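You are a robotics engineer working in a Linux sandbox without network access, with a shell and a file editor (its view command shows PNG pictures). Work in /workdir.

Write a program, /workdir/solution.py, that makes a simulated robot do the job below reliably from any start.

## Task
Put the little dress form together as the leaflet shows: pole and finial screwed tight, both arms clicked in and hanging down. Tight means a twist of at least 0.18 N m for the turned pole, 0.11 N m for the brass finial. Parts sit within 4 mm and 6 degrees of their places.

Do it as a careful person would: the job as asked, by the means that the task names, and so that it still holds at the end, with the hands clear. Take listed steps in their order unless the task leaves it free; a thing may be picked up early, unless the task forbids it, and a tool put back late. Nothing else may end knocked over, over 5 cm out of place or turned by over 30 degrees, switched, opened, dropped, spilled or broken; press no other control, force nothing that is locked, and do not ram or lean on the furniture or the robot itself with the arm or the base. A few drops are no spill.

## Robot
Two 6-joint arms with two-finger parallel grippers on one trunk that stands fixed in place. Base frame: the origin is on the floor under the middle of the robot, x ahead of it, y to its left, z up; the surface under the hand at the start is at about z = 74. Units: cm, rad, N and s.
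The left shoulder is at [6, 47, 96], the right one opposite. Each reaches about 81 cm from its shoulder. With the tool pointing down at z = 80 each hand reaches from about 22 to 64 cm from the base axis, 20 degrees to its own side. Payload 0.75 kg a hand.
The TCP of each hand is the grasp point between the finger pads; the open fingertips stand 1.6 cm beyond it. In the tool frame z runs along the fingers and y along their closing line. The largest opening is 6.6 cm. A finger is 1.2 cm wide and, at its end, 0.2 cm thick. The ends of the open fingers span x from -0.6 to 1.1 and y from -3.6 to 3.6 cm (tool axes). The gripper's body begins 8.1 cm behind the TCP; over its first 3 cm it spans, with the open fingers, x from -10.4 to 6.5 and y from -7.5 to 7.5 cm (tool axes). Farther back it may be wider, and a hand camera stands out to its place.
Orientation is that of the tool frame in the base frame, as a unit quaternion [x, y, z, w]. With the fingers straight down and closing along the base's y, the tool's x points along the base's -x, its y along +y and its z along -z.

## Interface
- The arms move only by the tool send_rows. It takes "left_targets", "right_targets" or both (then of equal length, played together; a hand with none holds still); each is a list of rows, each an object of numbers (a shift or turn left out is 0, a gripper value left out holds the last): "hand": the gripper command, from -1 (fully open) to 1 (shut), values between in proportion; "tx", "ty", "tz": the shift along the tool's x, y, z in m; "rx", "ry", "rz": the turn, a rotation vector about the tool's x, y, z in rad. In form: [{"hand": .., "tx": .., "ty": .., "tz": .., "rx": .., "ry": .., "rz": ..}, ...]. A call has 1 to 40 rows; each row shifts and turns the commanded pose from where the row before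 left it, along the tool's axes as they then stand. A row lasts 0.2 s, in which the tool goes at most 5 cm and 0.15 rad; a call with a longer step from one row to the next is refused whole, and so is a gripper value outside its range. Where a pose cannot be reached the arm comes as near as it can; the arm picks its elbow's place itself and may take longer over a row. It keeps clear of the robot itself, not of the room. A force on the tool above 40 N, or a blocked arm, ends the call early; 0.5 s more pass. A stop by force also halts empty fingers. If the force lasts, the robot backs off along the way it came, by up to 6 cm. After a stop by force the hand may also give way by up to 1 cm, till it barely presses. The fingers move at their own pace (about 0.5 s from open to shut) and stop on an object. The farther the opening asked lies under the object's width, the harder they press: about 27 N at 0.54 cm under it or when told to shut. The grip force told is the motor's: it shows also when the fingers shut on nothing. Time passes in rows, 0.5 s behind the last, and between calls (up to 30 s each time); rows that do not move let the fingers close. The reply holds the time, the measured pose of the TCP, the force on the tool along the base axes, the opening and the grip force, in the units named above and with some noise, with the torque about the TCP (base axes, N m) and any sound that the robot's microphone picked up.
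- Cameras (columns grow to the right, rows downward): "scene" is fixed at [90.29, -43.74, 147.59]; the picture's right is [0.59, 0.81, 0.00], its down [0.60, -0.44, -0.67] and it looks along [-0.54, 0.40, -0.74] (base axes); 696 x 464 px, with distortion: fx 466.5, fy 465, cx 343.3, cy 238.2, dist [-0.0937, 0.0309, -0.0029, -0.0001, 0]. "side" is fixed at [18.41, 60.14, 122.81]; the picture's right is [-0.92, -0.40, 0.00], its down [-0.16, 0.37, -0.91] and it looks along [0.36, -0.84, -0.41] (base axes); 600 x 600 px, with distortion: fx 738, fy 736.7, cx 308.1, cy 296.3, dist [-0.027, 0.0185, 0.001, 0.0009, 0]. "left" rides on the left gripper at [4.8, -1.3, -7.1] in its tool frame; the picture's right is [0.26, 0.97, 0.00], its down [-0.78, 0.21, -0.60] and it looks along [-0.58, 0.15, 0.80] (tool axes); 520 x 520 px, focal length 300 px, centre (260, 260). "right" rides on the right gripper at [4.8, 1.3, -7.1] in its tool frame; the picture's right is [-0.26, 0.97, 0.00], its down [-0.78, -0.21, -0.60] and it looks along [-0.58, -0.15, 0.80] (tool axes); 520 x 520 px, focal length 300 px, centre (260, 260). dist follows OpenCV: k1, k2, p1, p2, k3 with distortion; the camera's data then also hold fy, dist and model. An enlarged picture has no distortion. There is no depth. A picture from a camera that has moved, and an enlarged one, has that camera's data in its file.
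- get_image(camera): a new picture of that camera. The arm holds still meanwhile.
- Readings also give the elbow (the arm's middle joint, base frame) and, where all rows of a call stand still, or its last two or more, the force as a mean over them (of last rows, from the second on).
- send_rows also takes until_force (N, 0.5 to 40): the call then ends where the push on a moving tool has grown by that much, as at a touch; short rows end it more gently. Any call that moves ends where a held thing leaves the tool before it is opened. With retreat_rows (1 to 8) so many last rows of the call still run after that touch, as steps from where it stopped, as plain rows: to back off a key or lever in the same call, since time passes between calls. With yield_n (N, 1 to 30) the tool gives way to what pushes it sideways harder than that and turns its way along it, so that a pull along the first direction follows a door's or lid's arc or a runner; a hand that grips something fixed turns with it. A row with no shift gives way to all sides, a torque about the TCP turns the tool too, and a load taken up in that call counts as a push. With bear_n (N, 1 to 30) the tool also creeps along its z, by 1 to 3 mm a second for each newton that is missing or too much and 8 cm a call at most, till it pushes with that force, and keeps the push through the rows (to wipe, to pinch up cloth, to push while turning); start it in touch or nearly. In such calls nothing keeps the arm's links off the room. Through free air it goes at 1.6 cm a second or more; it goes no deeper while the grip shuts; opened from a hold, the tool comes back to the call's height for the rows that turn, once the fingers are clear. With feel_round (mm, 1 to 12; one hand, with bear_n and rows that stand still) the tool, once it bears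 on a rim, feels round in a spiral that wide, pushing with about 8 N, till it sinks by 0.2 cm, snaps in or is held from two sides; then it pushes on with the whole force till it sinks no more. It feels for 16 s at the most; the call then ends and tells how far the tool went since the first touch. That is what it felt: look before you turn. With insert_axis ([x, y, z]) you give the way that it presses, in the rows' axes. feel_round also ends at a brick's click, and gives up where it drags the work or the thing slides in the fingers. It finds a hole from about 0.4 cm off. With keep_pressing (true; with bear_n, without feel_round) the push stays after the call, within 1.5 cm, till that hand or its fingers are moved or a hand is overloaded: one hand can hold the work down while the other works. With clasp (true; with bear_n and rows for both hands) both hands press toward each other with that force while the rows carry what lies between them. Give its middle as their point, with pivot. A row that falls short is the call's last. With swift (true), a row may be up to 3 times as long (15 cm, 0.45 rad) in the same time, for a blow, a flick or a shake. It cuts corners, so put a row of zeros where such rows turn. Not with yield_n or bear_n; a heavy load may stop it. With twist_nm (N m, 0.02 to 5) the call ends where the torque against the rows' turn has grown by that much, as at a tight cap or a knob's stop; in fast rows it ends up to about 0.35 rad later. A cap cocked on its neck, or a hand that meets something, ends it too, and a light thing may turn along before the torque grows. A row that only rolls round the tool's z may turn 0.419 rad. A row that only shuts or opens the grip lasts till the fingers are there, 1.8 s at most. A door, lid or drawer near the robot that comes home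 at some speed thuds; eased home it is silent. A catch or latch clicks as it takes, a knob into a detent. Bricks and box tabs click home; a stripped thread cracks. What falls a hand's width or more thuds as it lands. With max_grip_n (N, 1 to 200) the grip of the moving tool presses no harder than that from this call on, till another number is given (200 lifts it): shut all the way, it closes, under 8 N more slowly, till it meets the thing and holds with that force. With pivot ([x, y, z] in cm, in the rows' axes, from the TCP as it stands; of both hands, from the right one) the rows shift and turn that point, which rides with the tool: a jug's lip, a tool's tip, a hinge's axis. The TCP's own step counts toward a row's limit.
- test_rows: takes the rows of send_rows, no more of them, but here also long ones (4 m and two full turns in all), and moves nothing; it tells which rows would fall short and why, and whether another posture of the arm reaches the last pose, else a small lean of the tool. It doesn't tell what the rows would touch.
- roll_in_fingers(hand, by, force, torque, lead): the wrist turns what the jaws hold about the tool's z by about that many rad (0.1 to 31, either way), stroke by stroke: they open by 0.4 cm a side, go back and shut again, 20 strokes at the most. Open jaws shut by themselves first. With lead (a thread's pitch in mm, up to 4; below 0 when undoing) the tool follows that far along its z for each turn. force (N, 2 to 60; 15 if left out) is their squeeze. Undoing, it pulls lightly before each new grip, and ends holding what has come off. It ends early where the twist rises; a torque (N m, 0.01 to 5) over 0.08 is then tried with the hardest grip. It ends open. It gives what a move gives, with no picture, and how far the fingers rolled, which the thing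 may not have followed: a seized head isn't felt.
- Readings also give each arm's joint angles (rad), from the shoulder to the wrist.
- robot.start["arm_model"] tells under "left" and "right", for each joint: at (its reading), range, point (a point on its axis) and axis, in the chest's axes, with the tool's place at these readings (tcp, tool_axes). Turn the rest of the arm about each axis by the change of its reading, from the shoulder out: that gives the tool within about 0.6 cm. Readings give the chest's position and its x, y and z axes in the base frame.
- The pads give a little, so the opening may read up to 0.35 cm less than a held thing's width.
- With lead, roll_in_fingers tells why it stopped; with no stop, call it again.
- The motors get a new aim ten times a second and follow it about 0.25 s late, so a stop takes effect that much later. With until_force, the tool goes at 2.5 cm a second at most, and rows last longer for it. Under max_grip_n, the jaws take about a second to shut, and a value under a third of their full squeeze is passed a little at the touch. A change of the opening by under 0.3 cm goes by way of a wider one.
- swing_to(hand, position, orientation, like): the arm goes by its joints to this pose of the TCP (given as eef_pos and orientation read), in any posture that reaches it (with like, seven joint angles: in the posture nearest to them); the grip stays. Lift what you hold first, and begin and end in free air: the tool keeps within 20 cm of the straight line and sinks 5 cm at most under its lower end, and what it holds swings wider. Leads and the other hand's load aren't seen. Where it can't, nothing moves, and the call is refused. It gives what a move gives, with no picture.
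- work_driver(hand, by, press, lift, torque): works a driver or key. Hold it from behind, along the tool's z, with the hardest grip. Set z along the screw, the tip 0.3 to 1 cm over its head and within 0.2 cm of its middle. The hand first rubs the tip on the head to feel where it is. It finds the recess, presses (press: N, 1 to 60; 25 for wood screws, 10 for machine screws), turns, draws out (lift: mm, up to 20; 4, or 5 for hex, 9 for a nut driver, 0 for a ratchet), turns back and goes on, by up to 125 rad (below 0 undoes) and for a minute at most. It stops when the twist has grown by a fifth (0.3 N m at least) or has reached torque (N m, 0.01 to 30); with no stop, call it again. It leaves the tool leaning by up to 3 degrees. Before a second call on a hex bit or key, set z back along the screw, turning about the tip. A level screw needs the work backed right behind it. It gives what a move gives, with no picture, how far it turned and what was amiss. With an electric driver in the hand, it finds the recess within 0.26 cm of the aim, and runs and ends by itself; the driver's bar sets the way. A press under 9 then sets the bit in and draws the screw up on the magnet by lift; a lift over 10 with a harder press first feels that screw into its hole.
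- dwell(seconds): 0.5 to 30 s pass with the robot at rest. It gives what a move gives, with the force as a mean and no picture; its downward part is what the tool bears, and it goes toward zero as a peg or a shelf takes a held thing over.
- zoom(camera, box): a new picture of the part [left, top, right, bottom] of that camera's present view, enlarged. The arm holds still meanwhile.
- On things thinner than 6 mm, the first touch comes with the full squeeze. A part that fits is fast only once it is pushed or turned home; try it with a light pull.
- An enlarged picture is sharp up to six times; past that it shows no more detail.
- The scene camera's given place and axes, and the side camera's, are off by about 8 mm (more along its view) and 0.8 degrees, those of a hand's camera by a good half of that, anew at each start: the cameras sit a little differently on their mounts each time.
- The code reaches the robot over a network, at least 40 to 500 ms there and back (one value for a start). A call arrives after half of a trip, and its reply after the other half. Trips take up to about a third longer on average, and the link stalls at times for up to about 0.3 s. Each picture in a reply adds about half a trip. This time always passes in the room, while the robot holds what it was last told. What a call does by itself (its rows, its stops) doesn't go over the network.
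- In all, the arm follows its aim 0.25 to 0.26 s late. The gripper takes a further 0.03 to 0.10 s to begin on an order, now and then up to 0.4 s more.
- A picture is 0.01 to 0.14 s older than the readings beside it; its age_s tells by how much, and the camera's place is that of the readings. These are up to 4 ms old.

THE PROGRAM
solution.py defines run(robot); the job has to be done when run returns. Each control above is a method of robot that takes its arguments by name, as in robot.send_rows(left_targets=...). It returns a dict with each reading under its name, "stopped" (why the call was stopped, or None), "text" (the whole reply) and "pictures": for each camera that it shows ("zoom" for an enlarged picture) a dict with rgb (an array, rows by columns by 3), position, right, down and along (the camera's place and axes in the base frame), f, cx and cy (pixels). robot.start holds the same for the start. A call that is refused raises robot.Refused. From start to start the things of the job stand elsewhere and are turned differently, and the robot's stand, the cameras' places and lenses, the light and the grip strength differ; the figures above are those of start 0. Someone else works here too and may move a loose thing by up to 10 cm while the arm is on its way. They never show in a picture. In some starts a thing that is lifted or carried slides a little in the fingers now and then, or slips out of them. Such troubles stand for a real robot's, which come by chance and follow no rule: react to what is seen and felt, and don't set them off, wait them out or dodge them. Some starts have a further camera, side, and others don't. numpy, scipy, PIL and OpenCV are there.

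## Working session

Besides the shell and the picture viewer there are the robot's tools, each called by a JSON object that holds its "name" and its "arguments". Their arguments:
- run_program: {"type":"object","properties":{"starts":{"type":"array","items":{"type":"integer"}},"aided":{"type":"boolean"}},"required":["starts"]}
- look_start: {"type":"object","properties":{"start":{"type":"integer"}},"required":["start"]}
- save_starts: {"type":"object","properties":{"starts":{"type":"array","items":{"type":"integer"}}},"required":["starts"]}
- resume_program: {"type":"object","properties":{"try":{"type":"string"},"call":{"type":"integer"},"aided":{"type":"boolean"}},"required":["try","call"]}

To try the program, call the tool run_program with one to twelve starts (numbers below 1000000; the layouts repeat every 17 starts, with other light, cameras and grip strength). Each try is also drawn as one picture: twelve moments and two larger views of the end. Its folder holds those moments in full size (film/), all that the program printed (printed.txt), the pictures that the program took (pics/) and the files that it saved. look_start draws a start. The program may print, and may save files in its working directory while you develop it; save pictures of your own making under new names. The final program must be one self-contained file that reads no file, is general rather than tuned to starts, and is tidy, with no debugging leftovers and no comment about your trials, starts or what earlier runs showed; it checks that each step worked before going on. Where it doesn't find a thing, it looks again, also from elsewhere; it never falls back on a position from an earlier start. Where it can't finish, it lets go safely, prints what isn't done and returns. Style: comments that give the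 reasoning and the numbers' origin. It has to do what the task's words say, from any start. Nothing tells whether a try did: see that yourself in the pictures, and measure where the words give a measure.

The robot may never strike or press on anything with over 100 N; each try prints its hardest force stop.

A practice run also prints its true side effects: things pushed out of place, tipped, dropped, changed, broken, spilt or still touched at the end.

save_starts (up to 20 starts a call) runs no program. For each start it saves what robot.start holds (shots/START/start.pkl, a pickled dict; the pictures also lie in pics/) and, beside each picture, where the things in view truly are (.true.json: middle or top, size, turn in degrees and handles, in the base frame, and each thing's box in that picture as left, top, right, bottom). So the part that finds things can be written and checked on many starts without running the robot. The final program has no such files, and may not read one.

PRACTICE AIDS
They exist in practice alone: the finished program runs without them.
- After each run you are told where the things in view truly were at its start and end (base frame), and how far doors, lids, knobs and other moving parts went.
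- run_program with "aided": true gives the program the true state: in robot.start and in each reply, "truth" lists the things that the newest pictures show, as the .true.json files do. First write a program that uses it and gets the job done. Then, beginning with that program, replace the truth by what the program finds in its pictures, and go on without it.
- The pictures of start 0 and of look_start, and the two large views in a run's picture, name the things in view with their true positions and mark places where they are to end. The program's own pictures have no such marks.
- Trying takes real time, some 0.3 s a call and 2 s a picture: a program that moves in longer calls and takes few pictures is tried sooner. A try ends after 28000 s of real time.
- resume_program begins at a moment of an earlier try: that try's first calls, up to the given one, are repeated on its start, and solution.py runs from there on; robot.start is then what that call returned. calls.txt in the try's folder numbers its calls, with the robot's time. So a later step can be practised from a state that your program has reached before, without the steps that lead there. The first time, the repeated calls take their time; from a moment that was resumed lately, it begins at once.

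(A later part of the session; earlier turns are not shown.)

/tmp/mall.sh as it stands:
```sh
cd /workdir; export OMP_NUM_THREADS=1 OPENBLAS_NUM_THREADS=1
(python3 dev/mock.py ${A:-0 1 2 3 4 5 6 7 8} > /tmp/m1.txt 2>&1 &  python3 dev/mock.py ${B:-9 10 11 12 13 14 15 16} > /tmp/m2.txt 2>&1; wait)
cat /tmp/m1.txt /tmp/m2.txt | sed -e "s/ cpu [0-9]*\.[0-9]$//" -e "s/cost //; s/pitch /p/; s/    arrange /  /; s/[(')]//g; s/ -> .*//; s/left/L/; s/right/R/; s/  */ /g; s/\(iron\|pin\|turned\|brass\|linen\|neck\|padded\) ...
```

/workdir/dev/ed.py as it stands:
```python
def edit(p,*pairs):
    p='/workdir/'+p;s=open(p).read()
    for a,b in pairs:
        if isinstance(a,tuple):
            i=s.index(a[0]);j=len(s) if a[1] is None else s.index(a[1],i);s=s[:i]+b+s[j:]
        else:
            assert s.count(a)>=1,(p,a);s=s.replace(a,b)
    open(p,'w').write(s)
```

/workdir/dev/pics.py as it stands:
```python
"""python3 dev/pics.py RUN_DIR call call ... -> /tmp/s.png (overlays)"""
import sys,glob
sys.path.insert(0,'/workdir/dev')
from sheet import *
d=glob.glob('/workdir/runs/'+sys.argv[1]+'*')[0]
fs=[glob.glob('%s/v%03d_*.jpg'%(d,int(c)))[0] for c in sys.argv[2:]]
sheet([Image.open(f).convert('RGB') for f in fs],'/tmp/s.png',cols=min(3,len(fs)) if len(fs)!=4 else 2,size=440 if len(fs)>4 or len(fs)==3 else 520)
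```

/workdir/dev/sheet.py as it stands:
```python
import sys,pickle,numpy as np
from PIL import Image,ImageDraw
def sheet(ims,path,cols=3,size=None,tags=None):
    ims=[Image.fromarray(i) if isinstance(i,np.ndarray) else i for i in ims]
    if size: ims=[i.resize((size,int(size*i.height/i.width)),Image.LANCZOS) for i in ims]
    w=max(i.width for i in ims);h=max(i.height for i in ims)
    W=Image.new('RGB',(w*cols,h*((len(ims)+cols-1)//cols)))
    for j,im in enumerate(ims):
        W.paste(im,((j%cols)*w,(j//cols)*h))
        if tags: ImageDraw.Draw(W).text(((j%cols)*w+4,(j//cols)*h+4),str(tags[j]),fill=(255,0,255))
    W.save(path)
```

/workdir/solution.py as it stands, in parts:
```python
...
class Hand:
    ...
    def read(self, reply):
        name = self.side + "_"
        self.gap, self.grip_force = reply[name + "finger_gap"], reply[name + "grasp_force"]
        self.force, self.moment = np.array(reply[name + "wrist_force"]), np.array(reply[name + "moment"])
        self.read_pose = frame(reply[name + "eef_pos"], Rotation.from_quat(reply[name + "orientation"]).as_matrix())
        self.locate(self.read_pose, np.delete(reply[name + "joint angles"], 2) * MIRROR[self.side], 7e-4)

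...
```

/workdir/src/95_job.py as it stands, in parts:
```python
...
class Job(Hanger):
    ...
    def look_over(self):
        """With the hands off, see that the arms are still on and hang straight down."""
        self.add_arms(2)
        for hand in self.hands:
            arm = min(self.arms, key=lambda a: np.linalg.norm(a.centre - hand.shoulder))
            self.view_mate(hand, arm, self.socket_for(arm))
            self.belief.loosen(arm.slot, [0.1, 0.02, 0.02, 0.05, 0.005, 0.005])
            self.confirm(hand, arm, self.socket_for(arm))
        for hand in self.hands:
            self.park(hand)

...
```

```bash
cd /workdir; cat > /tmp/e.py <<'EOF'
exec(open('/workdir/dev/ed.py').read())
edit('src/95_job.py',
('''        for hand in self.hands:
            arm = min(self.arms, key=lambda a: np.linalg.norm(a.centre - hand.shoulder))
''','''        arms = sorted(self.arms, key=lambda a: np.linalg.norm(a.centre - self.helper.shoulder))
        for hand, arm in zip((self.helper, self.worker), arms):
'''))
EOF
python3 /tmp/e.py; A="0" B="5" bash /tmp/mall.sh; python3 dev/build.py dev/harness.py; python3 -m py_compile solution.py
```

```text
S 0;  L, [35., 14., 74.], []; arm R 0.8 p90; arm R 0.8 p90; foot R 1.0 p30; shift foot R 1.0 p30; dish L 1.0 p20; pole L 0.6 p20; collar R 1.6 p40; arm R 0.8 p90; arm R 0.8 p90; torso R 1.4 p70; cap L 0.4 p10; finial L 0.5 p10; arm R 0.8 p90; arm R 0.8 p90; end t 769 calls 310 pics 103 cpu 14;
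S 5;  L, [32., 13., 74.], [dish]; shift dish L 0.7 p0; arm R 1.1 p100; shift arm R 1.3 p100; arm R 0.8 p90; foot L 1.4 p10; shift foot L 1.4 p10; dish L 0.3 p0; pole L 0.0 p0; collar L 0.5 p10; arm R 0.8 p90; arm R 1.1 p100; torso L 0.1 p20; cap L 0.6 p20; finial L 1.0 p20; arm R 0.8 p90; arm R 1.1 p100; end t 853 calls 342 pics 113 cpu 25;
```

{"name": "run_program", "arguments": {"starts": [34,39,43,36,38], "aided": true}}

```text
start 34: the program ran to its end; ended at 1207 s after 666 calls; force stops 0; side effects: none; picture: runs/036_start34/film.png
truly, at the start (base frame, cm): iron foot middle [42.3, -12.1, 76.0], turned -92.0 degrees; pin dish middle [54.9, 4.4, 74.7], turned 68.0 degrees; brass collar middle [56.3, -4.2, 74.7], turned 36.0 degrees; linen torso middle [33.9, -28.5, 84.9], turned 128.0 degrees; neck cap middle [31.9, -2.2, 74.5], turned -25.0 degrees; padded arm middle [51.2, -27.0, 74.9], turned -5.0 degrees; padded arm middle [49.1, -21.1, 74.9], turned -180.0 degrees; turned pole middle [47.8, -0.9, 80.3], turned -90.0 degrees; brass finial middle [30.3, -9.9, 75.8], turned -157.0 degrees; full bobbin middle [50.5, 14.7, 74.6], turned -90.0 degrees; full bobbin middle [50.5, 20.0, 74.6], turned -90.0 degrees; cotton reel middle [56.5, 14.7, 76.2], turned -90.0 degrees; cotton reel middle [56.5, 20.0, 76.2], turned -90.0 degrees; full bobbin middle [50.5, 25.3, 74.6], turned -90.0 degrees; cotton reel middle [56.5, 25.3, 76.2], turned -90.0 degrees; full bobbin middle [50.5, 30.6, 74.6], turned -90.0 degrees
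truly, at the end (base frame, cm): iron foot middle [36.0, 14.6, 76.0], turned -63.0 degrees; pin dish middle [36.0, 14.6, 76.9], turned 80.0 degrees; brass collar middle [36.0, 14.6, 83.7], turned 40.0 degrees; linen torso middle [36.0, 14.7, 95.3], turned 43.0 degrees; neck cap middle [36.0, 14.6, 104.9], turned -145.0 degrees; padded arm middle [40.3, 18.8, 93.5], turned 133.0 degrees; padded arm middle [31.7, 10.7, 93.5], turned -47.0 degrees; turned pole middle [36.0, 14.6, 82.9], turned -149.0 degrees; brass finial middle [36.0, 14.7, 107.2], turned 96.0 degrees; full bobbin middle [50.5, 35.9, 74.6], turned -90.0 degrees; full bobbin middle [50.5, 30.6, 74.6], turned -90.0 degrees; cotton reel middle [56.5, 35.9, 76.2], turned -90.0 degrees; full bobbin middle [50.5, 25.3, 74.6], turned -90.0 degrees; cotton reel middle [56.5, 30.6, 76.2], turned -90.0 degrees; cotton reel middle [56.5, 25.3, 76.2], turned -90.0 degrees; satin ribbon reel middle [52.0, -59.2, 77.1], turned 155.0 degrees
Step 8, the second padded arm: the right arm does not reach there.
Step 8, the second padded arm: the right arm does not reach there.
The dress form is together.

start 39: the program ran to its end; ended at 1475 s after 746 calls; force stops 0; side effects: none; picture: runs/036_start39/film.png
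truly, at the start (base frame, cm): iron foot middle [46.5, 2.9, 76.0], turned -92.0 degrees; pin dish middle [29.8, 9.8, 74.7], turned 158.0 degrees; brass collar middle [33.5, 1.5, 74.7], turned -173.0 degrees; linen torso middle [33.7, -9.2, 85.0], turned -82.0 degrees; neck cap middle [60.4, 11.6, 74.5], turned -128.0 degrees; padded arm middle [53.6, -13.6, 74.9], turned -16.0 degrees; padded arm middle [49.1, -6.1, 74.9], turned -180.0 degrees; turned pole middle [47.0, 16.6, 80.3], turned -96.0 degrees; brass finial middle [41.6, 13.7, 75.8], turned -114.0 degrees; full bobbin middle [50.5, 29.7, 74.6], turned -90.0 degrees; cotton reel middle [56.5, 29.7, 76.2], turned -90.0 degrees; full bobbin middle [50.5, 35.0, 74.6], turned -90.0 degrees; cotton reel middle [56.5, 35.0, 76.2], turned -90.0 degrees; full bobbin middle [50.5, 40.3, 74.6], turned -90.0 degrees
truly, at the end (base frame, cm): iron foot middle [32.1, 14.1, 76.0], turned -23.0 degrees; pin dish middle [32.1, 14.2, 76.9], turned 81.0 degrees; brass collar middle [32.1, 14.1, 83.7], turned -172.0 degrees; linen torso middle [32.0, 14.1, 95.3], turned 89.0 degrees; neck cap middle [32.1, 14.1, 104.9], turned 5.0 degrees; padded arm middle [31.9, 8.2, 93.5], turned -1.0 degrees; padded arm middle [32.1, 20.1, 93.5], turned 179.0 degrees; turned pole middle [32.1, 14.1, 82.9], turned -149.0 degrees; brass finial middle [32.1, 14.1, 107.2], turned -169.0 degrees; satin ribbon reel middle [52.0, -44.2, 77.1], turned 155.0 degrees; satin ribbon reel middle [52.0, -48.6, 77.1], turned 155.0 degrees; full bobbin middle [50.5, 40.3, 74.6], turned -90.0 degrees; full bobbin middle [50.5, 35.0, 74.6], turned -90.0 degrees; full bobbin middle [50.5, 45.6, 74.6], turned -90.0 degrees; satin ribbon reel middle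 [52.0, -53.0, 77.1], turned 154.0 degrees; full bobbin middle [50.5, 29.7, 74.6], turned -90.0 degrees
Step 1, the iron foot: the pin dish is not where it was.
Step 8, the second padded arm: the right arm does not reach there.
Step 8, the second padded arm: the right arm does not reach there.
The dress form is together.

start 43: the program ran to its end; ended at 1425 s after 610 calls; force stops 0; side effects: none; picture: runs/036_start43/film.png
truly, at the start (base frame, cm): iron foot middle [48.5, 7.0, 76.0], turned -90.0 degrees; pin dish middle [52.7, 25.3, 74.7], turned 13.0 degrees; brass collar middle [47.3, 16.4, 74.7], turned 72.0 degrees; linen torso middle [38.1, -6.1, 85.0], turned -118.0 degrees; neck cap middle [36.9, 13.1, 74.5], turned -52.0 degrees; padded arm middle [53.0, -11.6, 74.9], turned -10.0 degrees; padded arm middle [57.2, -3.6, 74.9], turned 176.0 degrees; turned pole middle [63.6, 7.3, 80.3], turned -121.0 degrees; brass finial middle [65.4, 17.0, 75.8], turned -133.0 degrees; full bobbin middle [55.5, 34.7, 74.6], turned -90.0 degrees; full bobbin middle [55.5, 40.0, 74.6], turned -90.0 degrees; cotton reel middle [61.5, 34.7, 76.2], turned -90.0 degrees; satin ribbon reel middle [57.0, -39.2, 77.1], turned 155.0 degrees; full bobbin middle [55.5, 45.3, 74.6], turned -90.0 degrees
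truly, at the end (base frame, cm): iron foot middle [35.6, 9.5, 76.0], turned -131.0 degrees; pin dish middle [35.6, 9.5, 76.9], turned -38.0 degrees; brass collar middle [35.6, 9.5, 83.7], turned 59.0 degrees; linen torso middle [48.9, 4.2, 76.8], turned -99.0 degrees; neck cap middle [39.5, 22.4, 74.5], turned -64.0 degrees; padded arm middle [47.2, -7.8, 74.9], turned 9.0 degrees; padded arm middle [63.6, 2.3, 74.9], turned 128.0 degrees; turned pole middle [35.6, 9.5, 82.9], turned -61.0 degrees; brass finial middle [65.4, 17.0, 75.8], turned -133.0 degrees; satin ribbon reel middle [57.0, -39.2, 77.1], turned 155.0 degrees; satin ribbon reel middle [57.0, -43.6, 77.1], turned 155.0 degrees; full bobbin middle [55.5, 40.0, 74.6], turned -90.0 degrees; full bobbin middle [55.5, 34.7, 74.6], turned -90.0 degrees; full bobbin middle [55.5, 45.3, 74.6], turned -90.0 degrees; satin ribbon reel middle [57.0, -48.0, 77.1], turned 154.0 degrees; full bobbin middle [55.5, 50.6, 74.6], turned -90.0 degrees
Step 1, the iron foot: the neck cap is not where it was.
Step 3, the pole, screwed tight: no camera gets a view of the iron foot.
Step 3, the pole, screwed tight: the turned pole does not get tight.
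Step 5, the torso: the linen torso is not seen over the turned pole.
Step 5, the torso: no hand can bring the linen torso to its place.
Step 5, the torso: no hand can bring the linen torso to its place.
Step 5, the torso: the padded arm has turned.
Step 5, the torso: no hand can bring the linen torso to its place.
Not done: 5, the torso; 6, the neck cap; 7, the finial, screwed tight; 8, the first padded arm; 8, the second padded arm; a last look

start 36: the program ran to its end; ended at 1441 s after 746 calls; force stops 0; side effects: none; picture: runs/036_start36/film.png
truly, at the start (base frame, cm): iron foot middle [34.0, -2.0, 76.0], turned 65.0 degrees; pin dish middle [46.7, 11.2, 74.7], turned -13.0 degrees; brass collar middle [27.4, 9.1, 74.7], turned 69.0 degrees; linen torso middle [31.1, -16.1, 84.9], turned 27.0 degrees; neck cap middle [48.2, 1.7, 74.5], turned 152.0 degrees; padded arm middle [47.2, -23.3, 74.9], turned 12.0 degrees; padded arm middle [49.9, -15.6, 74.9], turned -178.0 degrees; turned pole middle [46.6, -9.7, 80.3], turned -72.0 degrees; brass finial middle [53.5, -8.4, 75.8], turned 99.0 degrees; full bobbin middle [50.5, 19.7, 74.6], turned -90.0 degrees; full bobbin middle [50.5, 25.0, 74.6], turned -90.0 degrees; cotton reel middle [56.5, 19.7, 76.2], turned -90.0 degrees; cotton reel middle [56.5, 25.0, 76.2], turned -90.0 degrees; cotton reel middle [56.5, 30.3, 76.2], turned -90.0 degrees; cotton reel middle [56.5, 35.6, 76.2], turned -90.0 degrees
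truly, at the end (base frame, cm): iron foot middle [36.4, 14.9, 76.0], turned 75.0 degrees; pin dish middle [36.4, 14.9, 76.9], turned -20.0 degrees; brass collar middle [36.5, 14.9, 83.7], turned 24.0 degrees; linen torso middle [36.5, 14.9, 95.3], turned -151.0 degrees; neck cap middle [36.5, 14.9, 104.9], turned -107.0 degrees; padded arm middle [41.7, 17.8, 93.5], turned 119.0 degrees; padded arm middle [31.4, 11.9, 93.5], turned -61.0 degrees; turned pole middle [36.4, 14.9, 82.9], turned 161.0 degrees; brass finial middle [36.5, 15.0, 107.2], turned 148.0 degrees; full bobbin middle [50.5, 40.9, 74.6], turned -90.0 degrees; full bobbin middle [50.5, 35.6, 74.6], turned -90.0 degrees; full bobbin middle [50.5, 30.3, 74.6], turned -90.0 degrees; satin ribbon reel middle [52.0, -54.2, 77.1], turned 155.0 degrees; cotton reel middle [56.5, 40.9, 76.2], turned -90.0 degrees; cotton reel middle [56.5, 35.6, 76.2], turned -90.0 degrees; full bobbin middle [50.5, 25.0, 74.6], turned -90.0 degrees
Step 7, the finial, screwed tight: the brass finial is not where it was.
Step 7, the finial, screwed tight: the fingers closed to 3.1 cm on the linen torso.
Step 7, the finial, screwed tight: the fingers closed to 3.0 cm on the linen torso.
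Step 7, the finial, screwed tight: the fingers closed to 3.1 cm on the linen torso.
The dress form is together.

start 38: the program ran to its end; ended at 1437 s after 806 calls; force stops 0; side effects: none; picture: runs/036_start38/film.png
truly, at the start (base frame, cm): iron foot middle [43.5, -11.5, 76.0], turned -89.0 degrees; pin dish middle [30.9, 3.8, 74.7], turned -108.0 degrees; brass collar middle [38.6, 4.1, 74.7], turned 24.0 degrees; linen torso middle [31.4, -18.9, 84.9], turned 3.0 degrees; neck cap middle [44.9, 0.5, 74.5], turned 108.0 degrees; padded arm middle [52.8, -30.1, 74.9], turned -1.0 degrees; padded arm middle [51.2, -21.5, 74.9], turned 175.0 degrees; turned pole middle [56.2, -1.3, 80.3], turned -91.0 degrees; brass finial middle [55.8, -12.0, 75.8], turned -31.0 degrees; full bobbin middle [50.5, 14.7, 74.6], turned -90.0 degrees; full bobbin middle [50.5, 20.0, 74.6], turned -90.0 degrees; cotton reel middle [56.5, 14.7, 76.2], turned -90.0 degrees; full bobbin middle [50.5, 25.3, 74.6], turned -90.0 degrees; cotton reel middle [56.5, 20.0, 76.2], turned -90.0 degrees
truly, at the end (base frame, cm): iron foot middle [37.8, 16.6, 76.0], turned -137.0 degrees; pin dish middle [37.9, 16.6, 76.9], turned -98.0 degrees; brass collar middle [37.8, 16.6, 83.7], turned 40.0 degrees; linen torso middle [37.8, 16.6, 95.3], turned -150.0 degrees; neck cap middle [37.8, 16.6, 104.9], turned -117.0 degrees; padded arm middle [43.0, 19.5, 93.5], turned 120.0 degrees; padded arm middle [32.7, 13.6, 93.5], turned -60.0 degrees; turned pole middle [37.8, 16.6, 82.9], turned 137.0 degrees; brass finial middle [37.8, 16.6, 107.2], turned -153.0 degrees; full bobbin middle [50.5, 35.9, 74.6], turned -90.0 degrees; full bobbin middle [50.5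, 30.6, 74.6], turned -90.0 degrees; cotton reel middle [56.5, 35.9, 76.2], turned -90.0 degrees; full bobbin middle [50.5, 25.3, 74.6], turned -90.0 degrees; cotton reel middle [56.5, 30.6, 76.2], turned -90.0 degrees; cotton reel middle [56.5, 25.3, 76.2], turned -90.0 degrees; full bobbin middle [50.5, 20.0, 74.6], turned -90.0 degrees
Step 8, the first padded arm: the right arm does not reach there.
Step 8, the second padded arm: the right arm does not reach there.
Step 8, the second padded arm: the right arm does not reach there.
Step 8, the second padded arm: the right arm does not reach there.
Step 8, the second padded arm: the right arm does not reach there.
The dress form is together.
```

```bash
cd /workdir; ls runs | tail -6; for r in 34 39 43 36 38; do echo == $r; grep "PRINT\|CHECKPOINT\|END" runs/036_start$r/log.txt | cut -c1-220; done
```

```text
035_start9
036_start34
036_start36
036_start38
036_start39
036_start43
== 34
41 CHECKPOINT 1 41 t 140.1
71 CHECKPOINT 2 71 t 185.5
108 CHECKPOINT 3 108 t 248.1
205 CHECKPOINT 4 205 t 418.4
257 CHECKPOINT 5 257 t 493.0
306 CHECKPOINT 6 306 t 569.6
359 CHECKPOINT 7 359 t 654.1
490 CHECKPOINT 8 490 t 884.4
548 CHECKPOINT 9 548 t 970.9
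582 PRINT Step 8, the second padded arm: the right arm does not reach there. ['add_arms', 'hang', 'plug', 'glide', 'line', 'posture']
584 PRINT Step 8, the second padded arm: the right arm does not reach there. ['work', 'recover', 'free_hand', 'glide', 'line', 'posture']
658 CHECKPOINT 10 658 t 1171.9
666 PRINT The dress form is together. ['hang', 'arrange', 'fetch_arm', 'choose', 'rate', 'posture']
666 END t 1206.7 real 1803 cpu 74
== 39
41 CHECKPOINT 1 41 t 163.6
43 PRINT Step 1, the iron foot: the pin dish is not where it was. ['work', 'f', 'set_foot', 'set_aside', 'shift', 'take', 'close_on']
112 CHECKPOINT 2 112 t 302.9
150 CHECKPOINT 3 150 t 365.6
300 CHECKPOINT 4 300 t 604.5
351 CHECKPOINT 5 351 t 681.4
396 CHECKPOINT 6 396 t 761.4
436 CHECKPOINT 7 436 t 837.8
567 CHECKPOINT 8 567 t 1113.6
628 CHECKPOINT 9 628 t 1230.7
658 PRINT Step 8, the second padded arm: the right arm does not reach there. ['add_arms', 'hang', 'plug', 'glide', 'line', 'posture']
660 PRINT Step 8, the second padded arm: the right arm does not reach there. ['work', 'recover', 'free_hand', 'glide', 'line', 'posture']
738 CHECKPOINT 10 738 t 1437.7
746 PRINT The dress form is together. ['work', 'recover', 'free_hand', 'glide', 'line', 'posture']
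746 END t 1475.2 real 2081 cpu 91
== 43
41 CHECKPOINT 1 41 t 150.1
43 PRINT Step 1, the iron foot: the neck cap is not where it was. ['work', 'f', 'set_foot', 'set_aside', 'shift', 'take', 'close_on']
81 CHECKPOINT 2 81 t 229.4
118 CHECKPOINT 3 118 t 291.0
135 PRINT Step 3, the pole, screwed tight: no camera gets a view of the iron foot. ['run', 'main', 'finish', 'work', 'f', 'screw_pole', 'put_on', 'mount']
309 PRINT Step 3, the pole, screwed tight: the turned pole does not get tight. ['<module>', 'run', 'main', 'finish', 'work', 'f', 'screw_pole', 'screw']
373 CHECKPOINT 4 373 t 773.0
424 CHECKPOINT 5 424 t 859.5
444 PRINT Step 5, the torso: the linen torso is not seen over the turned pole. ['run', 'main', 'finish', 'work', 'f', 'put_torso_on', 'put_on', 'mount']
463 PRINT Step 5, the torso: no hand can bring the linen torso to its place. ['finish', 'work', 'f', 'put_torso_on', 'put_on', 'mount', 'arrange']
531 PRINT Step 5, the torso: no hand can bring the linen torso to its place. ['finish', 'work', 'f', 'put_torso_on', 'put_on', 'mount', 'arrange']
562 PRINT Step 5, the torso: the padded arm has turned. ['lay_arms_ready', 'arrange', 'turn_over', 'take', 'close_on']
602 PRINT Step 5, the torso: no hand can bring the linen torso to its place. ['finish', 'work', 'f', 'put_torso_on', 'put_on', 'mount', 'arrange']
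610 PRINT Not done: 5, the torso; 6, the neck cap; 7, the finial, screwed tight; 8, the first padded arm; 8, the second padded arm; a last look ['finish', 'work', 'f', 'put_torso_on', 'put_on', 'mount', 'arrange']
610 END t 1424.5 real 1634 cpu 198
== 36
49 CHECKPOINT 1 49 t 179.4
78 CHECKPOINT 2 78 t 224.6
116 CHECKPOINT 3 116 t 277.3
225 CHECKPOINT 4 225 t 480.8
274 CHECKPOINT 5 274 t 548.7
322 CHECKPOINT 6 322 t 626.4
362 CHECKPOINT 7 362 t 697.0
394 PRINT Step 7, the finial, screwed tight: the brass finial is not where it was. ['work', 'f', 'screw_finial', 'put_on', 'mount', 'take', 'close_on']
460 PRINT Step 7, the finial, screwed tight: the fingers closed to 3.1 cm on the linen torso. ['main', 'finish', 'work', 'f', 'screw_finial', 'steady', 'close_on']
490 PRINT Step 7, the finial, screwed tight: the fingers closed to 3.0 cm on the linen torso. ['main', 'finish', 'work', 'f', 'screw_finial', 'steady', 'close_on']
519 PRINT Step 7, the finial, screwed tight: the fingers closed to 3.1 cm on the linen torso. ['main', 'finish', 'work', 'f', 'screw_finial', 'steady', 'close_on']
625 CHECKPOINT 8 625 t 1222.8
684 CHECKPOINT 9 684 t 1309.2
739 CHECKPOINT 10 739 t 1403.2
746 PRINT The dress form is together. ['hang', 'arrange', 'fetch_arm', 'choose', 'rate', 'posture']
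746 END t 1440.6 real 1911 cpu 100
== 38
40 CHECKPOINT 1 40 t 136.5
70 CHECKPOINT 2 70 t 183.3
110 CHECKPOINT 3 110 t 248.3
222 CHECKPOINT 4 222 t 439.2
272 CHECKPOINT 5 272 t 511.6
318 CHECKPOINT 6 318 t 585.1
370 CHECKPOINT 7 370 t 667.7
530 CHECKPOINT 8 530 t 949.0
567 PRINT Step 8, the first padded arm: the right arm does not reach there. ['f', 'add_arms', 'hang', 'plug', 'feed', 'posture']
644 CHECKPOINT 9 644 t 1142.5
673 PRINT Step 8, the second padded arm: the right arm does not reach there. ['add_arms', 'hang', 'plug', 'glide', 'line', 'posture']
675 PRINT Step 8, the second padded arm: the right arm does not reach there. ['work', 'recover', 'free_hand', 'glide', 'line', 'posture']
723 PRINT Step 8, the second padded arm: the right arm does not reach there. ['add_arms', 'hang', 'plug', 'glide', 'line', 'posture']
725 PRINT Step 8, the second padded arm: the right arm does not reach there. ['work', 'recover', 'free_hand', 'glide', 'line', 'posture']
799 CHECKPOINT 10 799 t 1406.3
806 PRINT The dress form is together. ['work', 'recover', 'free_hand', 'put_back', 'rate', 'posture']
806 END t 1436.5 real 2127 cpu 85
```

```bash
cd /workdir; awk '$1>=556 && $1<=586' runs/036_start34/log.txt | cut -c1-200; echo; awk '$1>=545 && $1<=568' runs/036_start38/log.txt | cut -c1-200
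```

```text
556 v556_left f622 foot 0.99/0/0.1 d[-0.08 -0.    0.01], torso 0.90/0/0.7, cap 0.95/1/0.5, finial 0.75/1/1.0, arm 0.86/0/0.6
557  l follow5 36.57 14.60 107.91 F 1 -1 -0.6
558  l follow5 36.69 14.54 107.96 F 2 -1 0.2
559  l grip1 36.66 14.53 107.96 F 3 -2 2.4 gap 2.38 15.7
560  l roll4 36.63 14.55 107.97 F 2 -2 -1.4 Mz -0.06
561 v561_left f700 foot 0.99/0/0.2, torso 0.92/1/0.7, cap 0.92/1/0.4, finial 0.84/0/0.5, arm 0.89/0/0.5
561 >> take padded arm right cost 0.8 pitch 90 -> [ 32.  16. 100.]
563  r follow65 53.33 -20.97 80.71 F -6 -3 0.1 q [ 0.5   0.85  1.1   0.02  1.25 -2.54]
564 v564_right f488 arm 0.91/1/1.0 d[-0.05  0.02 -0.08]
565  r follow5 53.61 -21.24 80.25 F 4 2 -1.3
566  r grip1 53.66 -21.20 80.24 F 6 2 -0.5 gap 4.18 0.1
567  r follow7 53.69 -20.96 78.06 F -0 -0 0.2
568 v568_right f459 arm 0.88/1/1.0
569  r follow7 53.71 -20.87 75.98 F -3 -1 0.4
570  r follow5 53.60 -20.94 75.96 F -1 0 -0.1
571  r follow5 53.62 -20.92 75.94 F -4 -3 4.4
572  r grip1 53.77 -20.87 75.96 F -0 -1 3.3 gap 1.77 33.1
573  r follow7 53.68 -20.90 78.28 F 3 1 -1.9
574  r follow5 53.61 -20.96 78.66 F 3 1 -2.4
575 v575_right f387 SPIN -0.2, arm 0.88/5/0.6 d[ 0.18  0.07 -0.17]
577  r follow66 40.41 -7.97 144.31 F 2 1 0.8 q [ 0.88  0.01  1.14 -0.71  0.22 -2.32]
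580  r follow48 27.39 15.85 97.16 F 0 -1 0.5 q [ 1.2   0.67  1.57 -0.13 -0.61 -2.93]
581 v581_left f624 foot 1.01/4/0.2 d[-0.09 -0.12  0.01], torso 0.93/0/0.4, cap 0.98/0/0.3, finial 0.81/0/0.4, arm 0.67/4/0.7 d[-0.02 -0.3  -0.21]
582 v582_right f410 torso 0.89/2/0.2, arm 0.69/1/0.5
582 >> plug left right 
582 PRINT Step 8, the second padded arm: the right arm does not reach there. ['add_arms', 'hang', 'plug', 'glide', 'line', 'posture']
582 >> recover
582 >> free_hand right
584  r relax1 27.44 15.80 97.10 F -1 -2 -0.5
584 PRINT Step 8, the second padded arm: the right arm does not reach there. ['work', 'recover', 'free_hand', 'glide', 'line', 'posture']
584 >> recover
584 >> free_hand right
586  r relax1 27.43 15.82 97.13 F -0 0 -0.4
586 >> put_down padded arm right cost 0.5 pitch 0 -> [ 36. -24.  75.]

545 v545_left f605 foot 0.96/0/0.1 d[0.01 0.09 0.  ], torso 0.94/2/0.7, cap 0.92/4/0.6 d[-0.04 -0.1   0.02], finial 0.87/1/1.0
546  l follow5 38.07 16.87 108.07 F -4 4 -3.5
547  l follow5 38.20 16.62 107.85 F 0 1 0.7
548  l grip1 38.21 16.62 107.85 F 0 -1 -0.6 gap 2.37 17.2
549  l roll1 38.19 16.65 107.87 F -1 1 -0.5 Mz 0.1
550 v550_left f676 torso 0.96/3/0.7, foot 0.98/0/0.2, cap 0.94/10/0.3 d[-0.05 -0.08  0.02], finial 0.86/1/0.5
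550 >> take padded arm right cost 0.9 pitch 90 -> [ 40.  12. 100.]
552  r follow43 56.98 -30.29 80.47 F 1 1 -0.1 q [ 0.32  0.84  1.12 -0.03  1.25 -2.93]
553 v553_right f492 arm 0.87/1/0.1 d[-0.09 -0.02 -0.01], arm 0.94/3/1.0 d[ 0.15 -0.07 -0.06]
554  r follow5 56.94 -30.23 80.90 F -5 -2 0.3
555  r grip1 57.06 -30.23 80.92 F 1 -0 0.1 gap 4.22 0.0
556  r follow8 57.21 -30.24 77.44 F -2 -2 -0.3
557 v557_right f454 arm 0.93/1/1.0
558  r follow6 57.30 -30.13 75.89 F 2 1 -0.9
559  r follow5 57.08 -30.29 75.84 F 3 1 -0.7
560  r grip1 57.11 -30.25 75.75 F 6 2 0.4 gap 1.55 31.6
561  r follow7 57.08 -30.27 78.57 F 1 -0 -0.4
562 v562_right f383 arm 0.85/7/0.2 d[-0.19 -0.02  0.02], arm 0.90/6/0.8 d[-0.01  0.03  0.66]
564  r follow60 39.71 6.79 96.73 F -1 -2 -1.0 q [ 1.27  0.8   1.33 -1.92  1.18 -1.06]
565 v565_left f548 foot 1.01/0/0.2, torso 0.95/1/0.5, cap 0.98/0/0.3, finial 0.86/0/0.6, arm 0.93/2/0.9 d[-0.17 -0.08  0.06]
566 v566_right f454 torso 0.89/1/0.2 d[-0.1   0.03 -0.02], arm 0.92/1/0.5
566 >> plug left right 
567  r follow10 39.80 8.23 97.63 F -2 -10 0.6 q [ 1.32  1.21  0.48 -1.61  1.54 -1.55]
567 PRINT Step 8, the first padded arm: the right arm does not reach there. ['f', 'add_arms', 'hang', 'plug', 'feed', 'posture']
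567 >> recover
567 >> free_hand right
```

```bash
cd /workdir; awk '$1>=424 && $1<=464' runs/036_start43/log.txt | cut -c1-260
```

```text
424 CHECKPOINT 5 424 t 859.5
424 == STEP 5 5, the torso t 859.5 real 1022 cpu 56
424 >> arrange padded arm   right cost 1.2 pitch 100 -> [ 40.  11. 100.] cpu 0.0
424 >> arrange padded arm   None cpu 0.2
424 >> arrange linen torso  left cost 0.1 pitch 20 -> [36. 10. 84.] cpu 0.4
424 >> take linen torso left cost 0.1 pitch 20 -> [36. 10. 84.]
426  r follow43 34.34 -38.16 111.27 F 1 0 1.1 q [ 0.29 -0.46  1.91  0.02  1.35 -0.01]
427  l follow15 38.01 -3.77 99.84 F -0 -0 0.3 q [-1.    0.67  0.81 -0.04  1.35  0.01]
428 v428_left f690 torso 0.93/1/0.8, arm 0.89/1/0.7
429  l follow5 37.76 -4.08 99.79 F 2 -4 2.1
430  l grip1 37.79 -4.12 99.76 F 1 -2 0.7 gap 4.9 0.0
431  l follow9 38.37 -4.82 95.24 F -4 6 -1.7
432 v432_left f505 torso 0.92/2/0.9, arm 0.75/1/0.5, arm 0.80/2/0.4
433  l follow6 38.86 -5.60 94.69 F -1 1 1.2
434  l follow5 38.89 -5.60 94.31 F 2 -2 1.7
435  l follow5 38.79 -5.56 93.66 F 3 -3 1.6
436  l grip1 38.85 -5.53 94.08 F -0 1 2.6 gap 2.53 24.0
437  l follow7 38.71 -5.34 96.87 F -6 9 -4.8
438 v438_left f440 arm 0.78/0/0.4, arm 0.83/1/1.0, SPIN 0.2, torso 0.89/34/0.7 d[ 0.27 -0.83 -0.02]
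439 TEXT send_rows stopped in row 12 (left hand): the held thing left the tool; the commanded pose is now the measured one [('stopped in row 12 (left hand)', 'the held thing left the tool; the commanded pose is now the measured one')]
439  l follow25 38.88 -0.30 106.73 F -5 6 -4.5 q [-0.96  0.62  0.66 -0.03  1.56 -0.05]
440  l follow15 36.15 9.40 110.92 F 3 -2 1.9 q [-0.91  0.2   1.19  0.01  1.44 -0.15]
441 v441_left f459 torso 0.10/0/0.6, finial 0.93/0/1.0
441 v441_left f459 finial 0.93/0/1.0, SPIN 0.2, torso 0.24/7/0.6 d[-0.54  0.5  -0.22]
442  r follow31 25.68 -0.56 97.33 F 0 -1 -0.8 q [ 1.27  0.16  1.85 -0.57  0.58  0.88]
442 >> aim right    True cpu 0.1
443 v443_right f372 pole 0.86/0/0.5, collar 0.79/1/0.9, cap 0.94/0/1.0, finial 0.84/0/1.0, torso 0.19/10/1.0 d[-0.27  0.26 -0.24]
443 v443_right f372 pole 0.86/0/0.5, collar 0.79/1/0.9, cap 0.94/0/1.0, finial 0.84/0/1.0, SPIN -0.2, torso 0.27/5/1.0 d[-0.31  0.31  0.02]
444 v444_right f372 pole 0.82/0/0.5, cap 0.94/0/1.0, finial 0.75/0/1.0, collar 0.82/0/0.9, torso 0.19/11/0.9 d[-0.29  0.27 -0.2 ]
444 v444_right f372 pole 0.82/0/0.5, cap 0.94/0/1.0, finial 0.75/0/1.0, collar 0.82/0/0.9, SPIN -0.2, torso 0.27/6/1.0 d[-0.29  0.27  0.23]
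444 PRINT Step 5, the torso: the linen torso is not seen over the turned pole. ['run', 'main', 'finish', 'work', 'f', 'put_torso_on', 'put_on', 'mount']
444 >> recover
444 >> free_hand left
446  l relax1 36.10 9.46 110.96 F 2 -3 0.0
447  l grip1 36.13 9.52 110.97 F 1 -2 0.3 gap 1.6 0.1
447 >> free_hand right
449  r relax1 25.64 -0.59 97.38 F 1 0 -0.3
450  r grip1 25.65 -0.60 97.38 F -0 1 0.0 gap 6.59 0.1
450 >> look_round
451  l follow21 34.20 39.06 111.23 F 3 0 2.7 q [-0.28 -0.46  1.9  -0.02  1.35  0.02]
452  r follow31 34.51 -38.25 111.01 F -1 0 0.8 q [ 0.28 -0.46  1.91  0.03  1.34 -0.03]
453 v453_scene f883 finial 0.90/0/1.0, arm 0.28/0/1.0, arm 0.59/0/1.0
454 v454_side f696 foot 1.01/1/0.5, dish 0.90/0/0.8, cap 1.00/0/1.0, collar 0.79/0/0.9, pole 0.85/0/0.6, finial 0.86/0/1.0, arm 0.27/0/0.9, arm 0.35/0/1.0
455  l follow13 30.68 26.48 102.22 F 0 0 -0.3 q [-0.63 -0.18  1.91 -0.14  1.35  0.15]
455 >> aim left      True cpu 0.1
456 v456_left f300 foot 0.96/0/0.5, dish 0.91/2/0.7, collar 0.84/1/0.7, cap 0.98/0/1.0, pole 0.89/1/0.6, finial 0.84/0/1.0, arm 0.33/1/1.0, arm 0.51/1/0.9
456 >> find linen torso  True cpu 6.8
456 >> find padded arm  True cpu 3.2
456 >> find padded arm  False cpu 2.5
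457  l follow18 34.28 1.75 102.27 F 3 -4 1.9 q [-0.97  0.59  0.84 -0.14  1.65  0.09]
457 >> aim left      True cpu 0.1
458 v458_left f300 foot 1.01/0/0.3, dish 0.96/3/0.4, collar 0.88/1/0.6, pole 0.98/2/0.4, torso 0.93/4/0.5 d[ 0.14 -0.02 -0.52], arm 0.72/1/0.5 d[ 0.16 -0.53 -0.01]
458 >> find padded arm  True cpu 3.7
459  l follow20 60.41 7.09 86.30 F 4 -2 1.7 q [-0.59  0.96  0.78 -0.2   0.92  0.18]
459 >> aim left      True cpu 0.1
460 v460_left f300 torso 0.85/10/0.5 d[ 0.07 -0.03 -0.12], arm 0.92/0/0.9 d[-0.06 -0.13 -0.  ]
460 >> find padded arm   True cpu 0.1
461  l follow30 33.95 39.07 111.11 F 1 0 0.9 q [-0.29 -0.47  1.91 -0.01  1.35  0.  ]
462  r follow28 47.72 -10.62 85.67 F -4 -3 -0.5 q [ 0.68  0.94  0.74  0.1   1.63 -0.09]
462 >> aim right      True cpu 0.1
463 v463_right f300 torso 0.88/2/0.8 d[-0.06 -0.03  0.12], finial 0.93/0/1.0, arm 0.70/1/1.0, arm 0.52/1/0.6 d[-0.66 -0.33 -0.01]
463 >> find padded arm   False cpu 0.1
463 == STEP 5 5, the torso t 976.0 real 1139 cpu 81
463 >> arrange padded arm   right cost 0.7 pitch 90 -> [ 33.  10. 100.] cpu 0.0
463 >> arrange padded arm   None cpu 0.3
463 PRINT Step 5, the torso: no hand can bring the linen torso to its place. ['finish', 'work', 'f', 'put_torso_on', 'put_on', 'mount', 'arrange']
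463 >> recover
463 >> free_hand left
```

```bash
cd /workdir; python3 dev/pics.py 036_start43 432 438 441 456 458 463; grep -n "^43[6-9]\|^440" runs/036_start43/calls.txt | cut -c1-300; grep -h "left the tool" runs/*/log.txt | cut -c1-200
```

```text
436:436 889.7 s send_rows
437:437 891.8 s send_rows
438:438 892.1 s zoom
439:439 896.1 s send_rows
440:440 899.9 s send_rows
439 TEXT send_rows stopped in row 12 (left hand): the held thing left the tool; the commanded pose is now the measured one [('stopped in row 12 (left hand)', 'the held thing left the tool; the command
```

View /tmp/s.png

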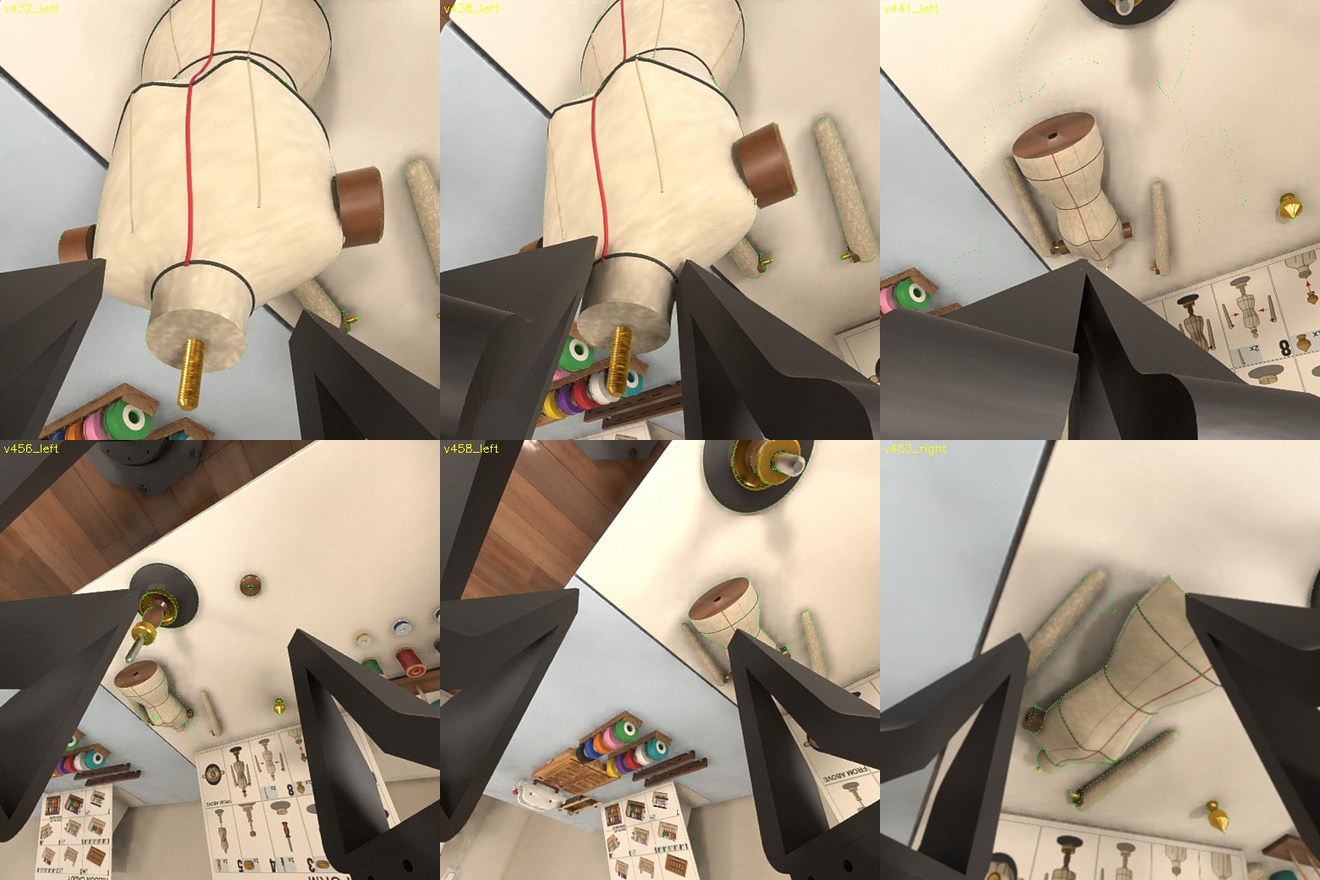

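```bash
cd /workdir; python3 dev/pics.py 036_start38 557 562 565 566; awk '$1>=118 && $1<=215' runs/036_start43/log.txt | cut -c1-180 | grep -v "^[0-9]*  [lr] feed" | head -130
```

```text
118 CHECKPOINT 3 118 t 291.0
118 == STEP 3 3, the pole, screwed tight t 291.0 real 307 cpu 40
118 >> arrange turned pole  left cost 1.2 pitch 40 -> [36. 14. 77.] cpu 0.2
118 >> take turned pole left cost 1.2 pitch 40 -> [36. 14. 77.]
119  l follow18 60.77 10.20 83.69 F -2 1 -0.2 q [-0.6   0.83  1.19  0.06  0.47 -0.15]
120 v120_left f536 pole 0.85/3/1.0 d[-0.08  0.11  0.02], arm 0.99/0/0.1
121  l follow5 60.73 10.05 83.31 F 2 -1 -0.5
122  l grip1 60.68 10.01 83.29 F 2 -2 -0.1 gap 4.8 0.0
123  l follow9 62.72 8.66 79.74 F -6 4 0.8
124 v124_left f396 pole 0.88/3/1.0 d[-0.09  0.03  0.04], arm 0.89/0/0.2
125  l follow6 64.11 7.97 78.95 F -6 5 1.9
126  l follow5 63.99 7.94 78.31 F 1 -1 0.7
127  l follow5 63.85 8.19 77.98 F 2 -1 -1.7
128  l grip1 63.82 8.18 77.98 F -1 0 0.3 gap 2.46 24.0
129  l follow7 63.66 8.37 80.36 F 4 -3 -1.3
130  l follow5 63.81 8.06 81.16 F -1 0 -1.7
131 v131_left f300 arm 0.92/1/0.4, pole 0.94/1/0.8 d[-0.1  -0.01 -0.02]
132  r follow39 34.56 -38.35 110.90 F -1 -0 0.4 q [ 0.28 -0.46  1.91  0.03  1.34 -0.03]
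134  l follow42 36.38 13.24 85.29 F 0 2 -1.1 q [-1.08  0.72  1.36  0.55  1.53 -2.31]
135 v135_left f300 foot 0.98/1/0.3 d[-0.03  0.08  0.03], pole 0.92/1/0.8, dish 0.91/1/0.8, collar 0.93/1/1.0
135 >> aim right    False cpu 0.3
135 PRINT Step 3, the pole, screwed tight: no camera gets a view of the iron foot. ['run', 'main', 'finish', 'work', 'f', 'screw_pole', 'put_on', 'mount']
135 >> recover
135 >> free_hand left
137  l relax1 36.38 13.20 85.27 F -2 3 -0.5
137 >> put_down turned pole left cost 0.8 pitch 0 -> [46. 31. 74.]
138  l follow18 46.23 29.84 80.80 F 1 0 -1.2 q [-0.58  0.87  1.22  0.38  1.66 -2.51]
139 v139_left f360 pole 0.91/2/0.9
148  l relax1 46.44 30.34 77.99 F -5 3 0.9
148 >> let_go left    
149  l grip1 46.53 30.30 77.98 F -0 -0 1.1 gap 4.66 0.0
150  l follow9 47.51 26.60 82.69 F -6 3 0.2
151 v151_left f482 pole 0.91/1/1.0 d[-0.1  -0.12 -0.  ]
151    turned pole est [46.19 31.07 80.3 ] est-true [ 0.79  0.47 -0.  ] tilt est 0.0 true 0 yaw 15.0
151 >> free_hand right
153  r relax1 34.61 -38.37 110.89 F -0 -1 -0.8
154  r grip1 34.62 -38.37 110.89 F -1 0 0.4 gap 6.59 0.0
154 >> look_round
155  l follow40 34.17 39.11 111.00 F 1 1 0.4 q [-0.29 -0.46  1.91 -0.01  1.34  0.01]
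156 v156_scene f883 torso 0.97/0/0.4, finial 0.90/0/1.0, arm 0.84/0/1.0, arm 0.90/0/1.0
157 v157_side f696 foot 1.00/1/0.6, dish 0.90/1/1.0, torso 0.83/4/1.0 d[-0.06  0.11  0.1 ], collar 0.82/0/1.0, cap 0.99/1/1.0, finial 0.86/0/1.0, pole 0.91/1/1.0, arm 0.81/0/0.9, a
158  l follow13 30.84 26.30 102.13 F 2 -2 0.0 q [-0.63 -0.17  1.9  -0.14  1.35  0.14]
158 >> aim left      True cpu 0.1
159 v159_left f300 foot 1.01/0/0.8, dish 0.90/2/0.9, cap 0.98/1/1.0, collar 0.90/0/1.0, pole 0.95/1/1.0, finial 0.81/1/1.0, arm 0.78/1/1.0, arm 0.76/0/0.9
159 == STEP 3 3, the pole, screwed tight t 373.8 real 400 cpu 44
159 >> arrange turned pole  left cost 0.0 pitch 0 -> [36. 14. 77.] cpu 0.3
159 >> take turned pole left cost 0.0 pitch 0 -> [36. 14. 77.]
160  l follow15 46.16 31.12 90.72 F -1 1 -0.4 q [-0.37  0.34  1.63 -0.05  1.21 -0.1 ]
161 v161_left f1300 pole 0.92/3/1.0 d[-0.06 -0.04  0.12]
162  l grip1 46.19 31.09 90.68 F -0 -0 -0.1 gap 4.76 0.1
163  l follow15 46.44 30.76 80.55 F 3 -1 -0.3 q [-0.37  0.52  1.72 -0.05  0.94 -0.11]
164 v164_left f416 pole 0.90/0/1.0
165  l follow6 46.07 31.35 78.86 F -2 2 0.0
166  l follow5 46.33 30.91 78.86 F -2 1 -0.7
167  l follow5 46.25 31.06 78.81 F -1 -0 1.5
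168  l grip1 46.31 31.06 78.82 F 2 -2 0.4 gap 2.46 23.8
169  l follow8 46.09 31.17 81.39 F 0 -0 -2.4
170 v170_left f300 cap 0.91/1/0.6, pole 0.87/1/0.9 d[ 0.01 -0.08  0.03]
171  l follow22 36.62 13.80 85.01 F 0 -1 -1.3 q [-0.82  0.48  1.62 -0.03  1.08 -0.02]
172 v172_left f300 foot 0.99/0/0.5, pole 0.85/0/0.9, dish 0.88/4/0.8 d[-0.02  0.03  0.1 ], cap 0.99/2/1.0, arm 0.78/2/0.3 d[ 0.02  0.03 -0.11], arm 0.82/0/0.4
173  r follow39 26.25 2.95 86.09 F 1 1 -0.2 q [ 1.27  0.46  1.83 -1.02  0.37  1.34]
173 >> aim right    True cpu 0.5
174 v174_right f596 foot 0.96/1/0.4 d[0.02 0.01 0.11], dish 0.88/1/1.0, cap 0.90/0/0.8, collar 0.84/1/1.0, pole 0.92/1/0.4
174 >> insert left 
175  l follow5 36.35 13.77 84.19 F 2 -2 0.1
177 v177_right f629 foot 0.97/0/0.4, dish 0.85/0/1.0, collar 0.81/0/1.0, cap 0.92/0/0.8, pole 0.95/1/0.3
184 v184_right f676 foot 0.94/1/0.4, dish 0.88/1/0.8, collar 0.80/1/1.0, cap 0.93/0/0.8, pole 0.92/0/0.4
184 >> standing_out turned pole  1.35 aside 0.16 cpu 0.0
185  l follow6 36.16 14.01 84.16 F -1 2 -1.1
187 v187_right f627 foot 0.97/1/0.4, dish 0.88/0/1.0, collar 0.82/0/1.0, cap 0.92/0/0.8, pole 0.98/0/0.3
194 v194_right f676 foot 0.95/0/0.4, dish 0.89/0/0.8, collar 0.79/1/1.0, cap 0.95/0/0.8, pole 0.93/0/0.4
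194 >> standing_out turned pole  1.33 aside 0.14 cpu 0.0
195  l follow6 36.25 13.69 84.25 F 2 -1 -1.7
197 v197_right f629 foot 0.96/0/0.4, dish 0.88/0/1.0, collar 0.80/0/1.0, cap 0.92/0/0.8, pole 0.97/0/0.3
204 v204_right f676 foot 0.95/0/0.4, dish 0.88/1/0.8, collar 0.81/0/1.0, cap 0.95/0/0.8, pole 0.91/0/0.4
204 >> standing_out turned pole  1.33 aside 0.19 cpu 0.0
205  l follow6 35.94 13.82 84.24 F 0 -0 -2.3
207 v207_right f619 foot 0.97/0/0.4, dish 0.89/0/1.0, collar 0.82/0/1.0, cap 0.89/0/0.8, pole 0.97/0/0.3
```

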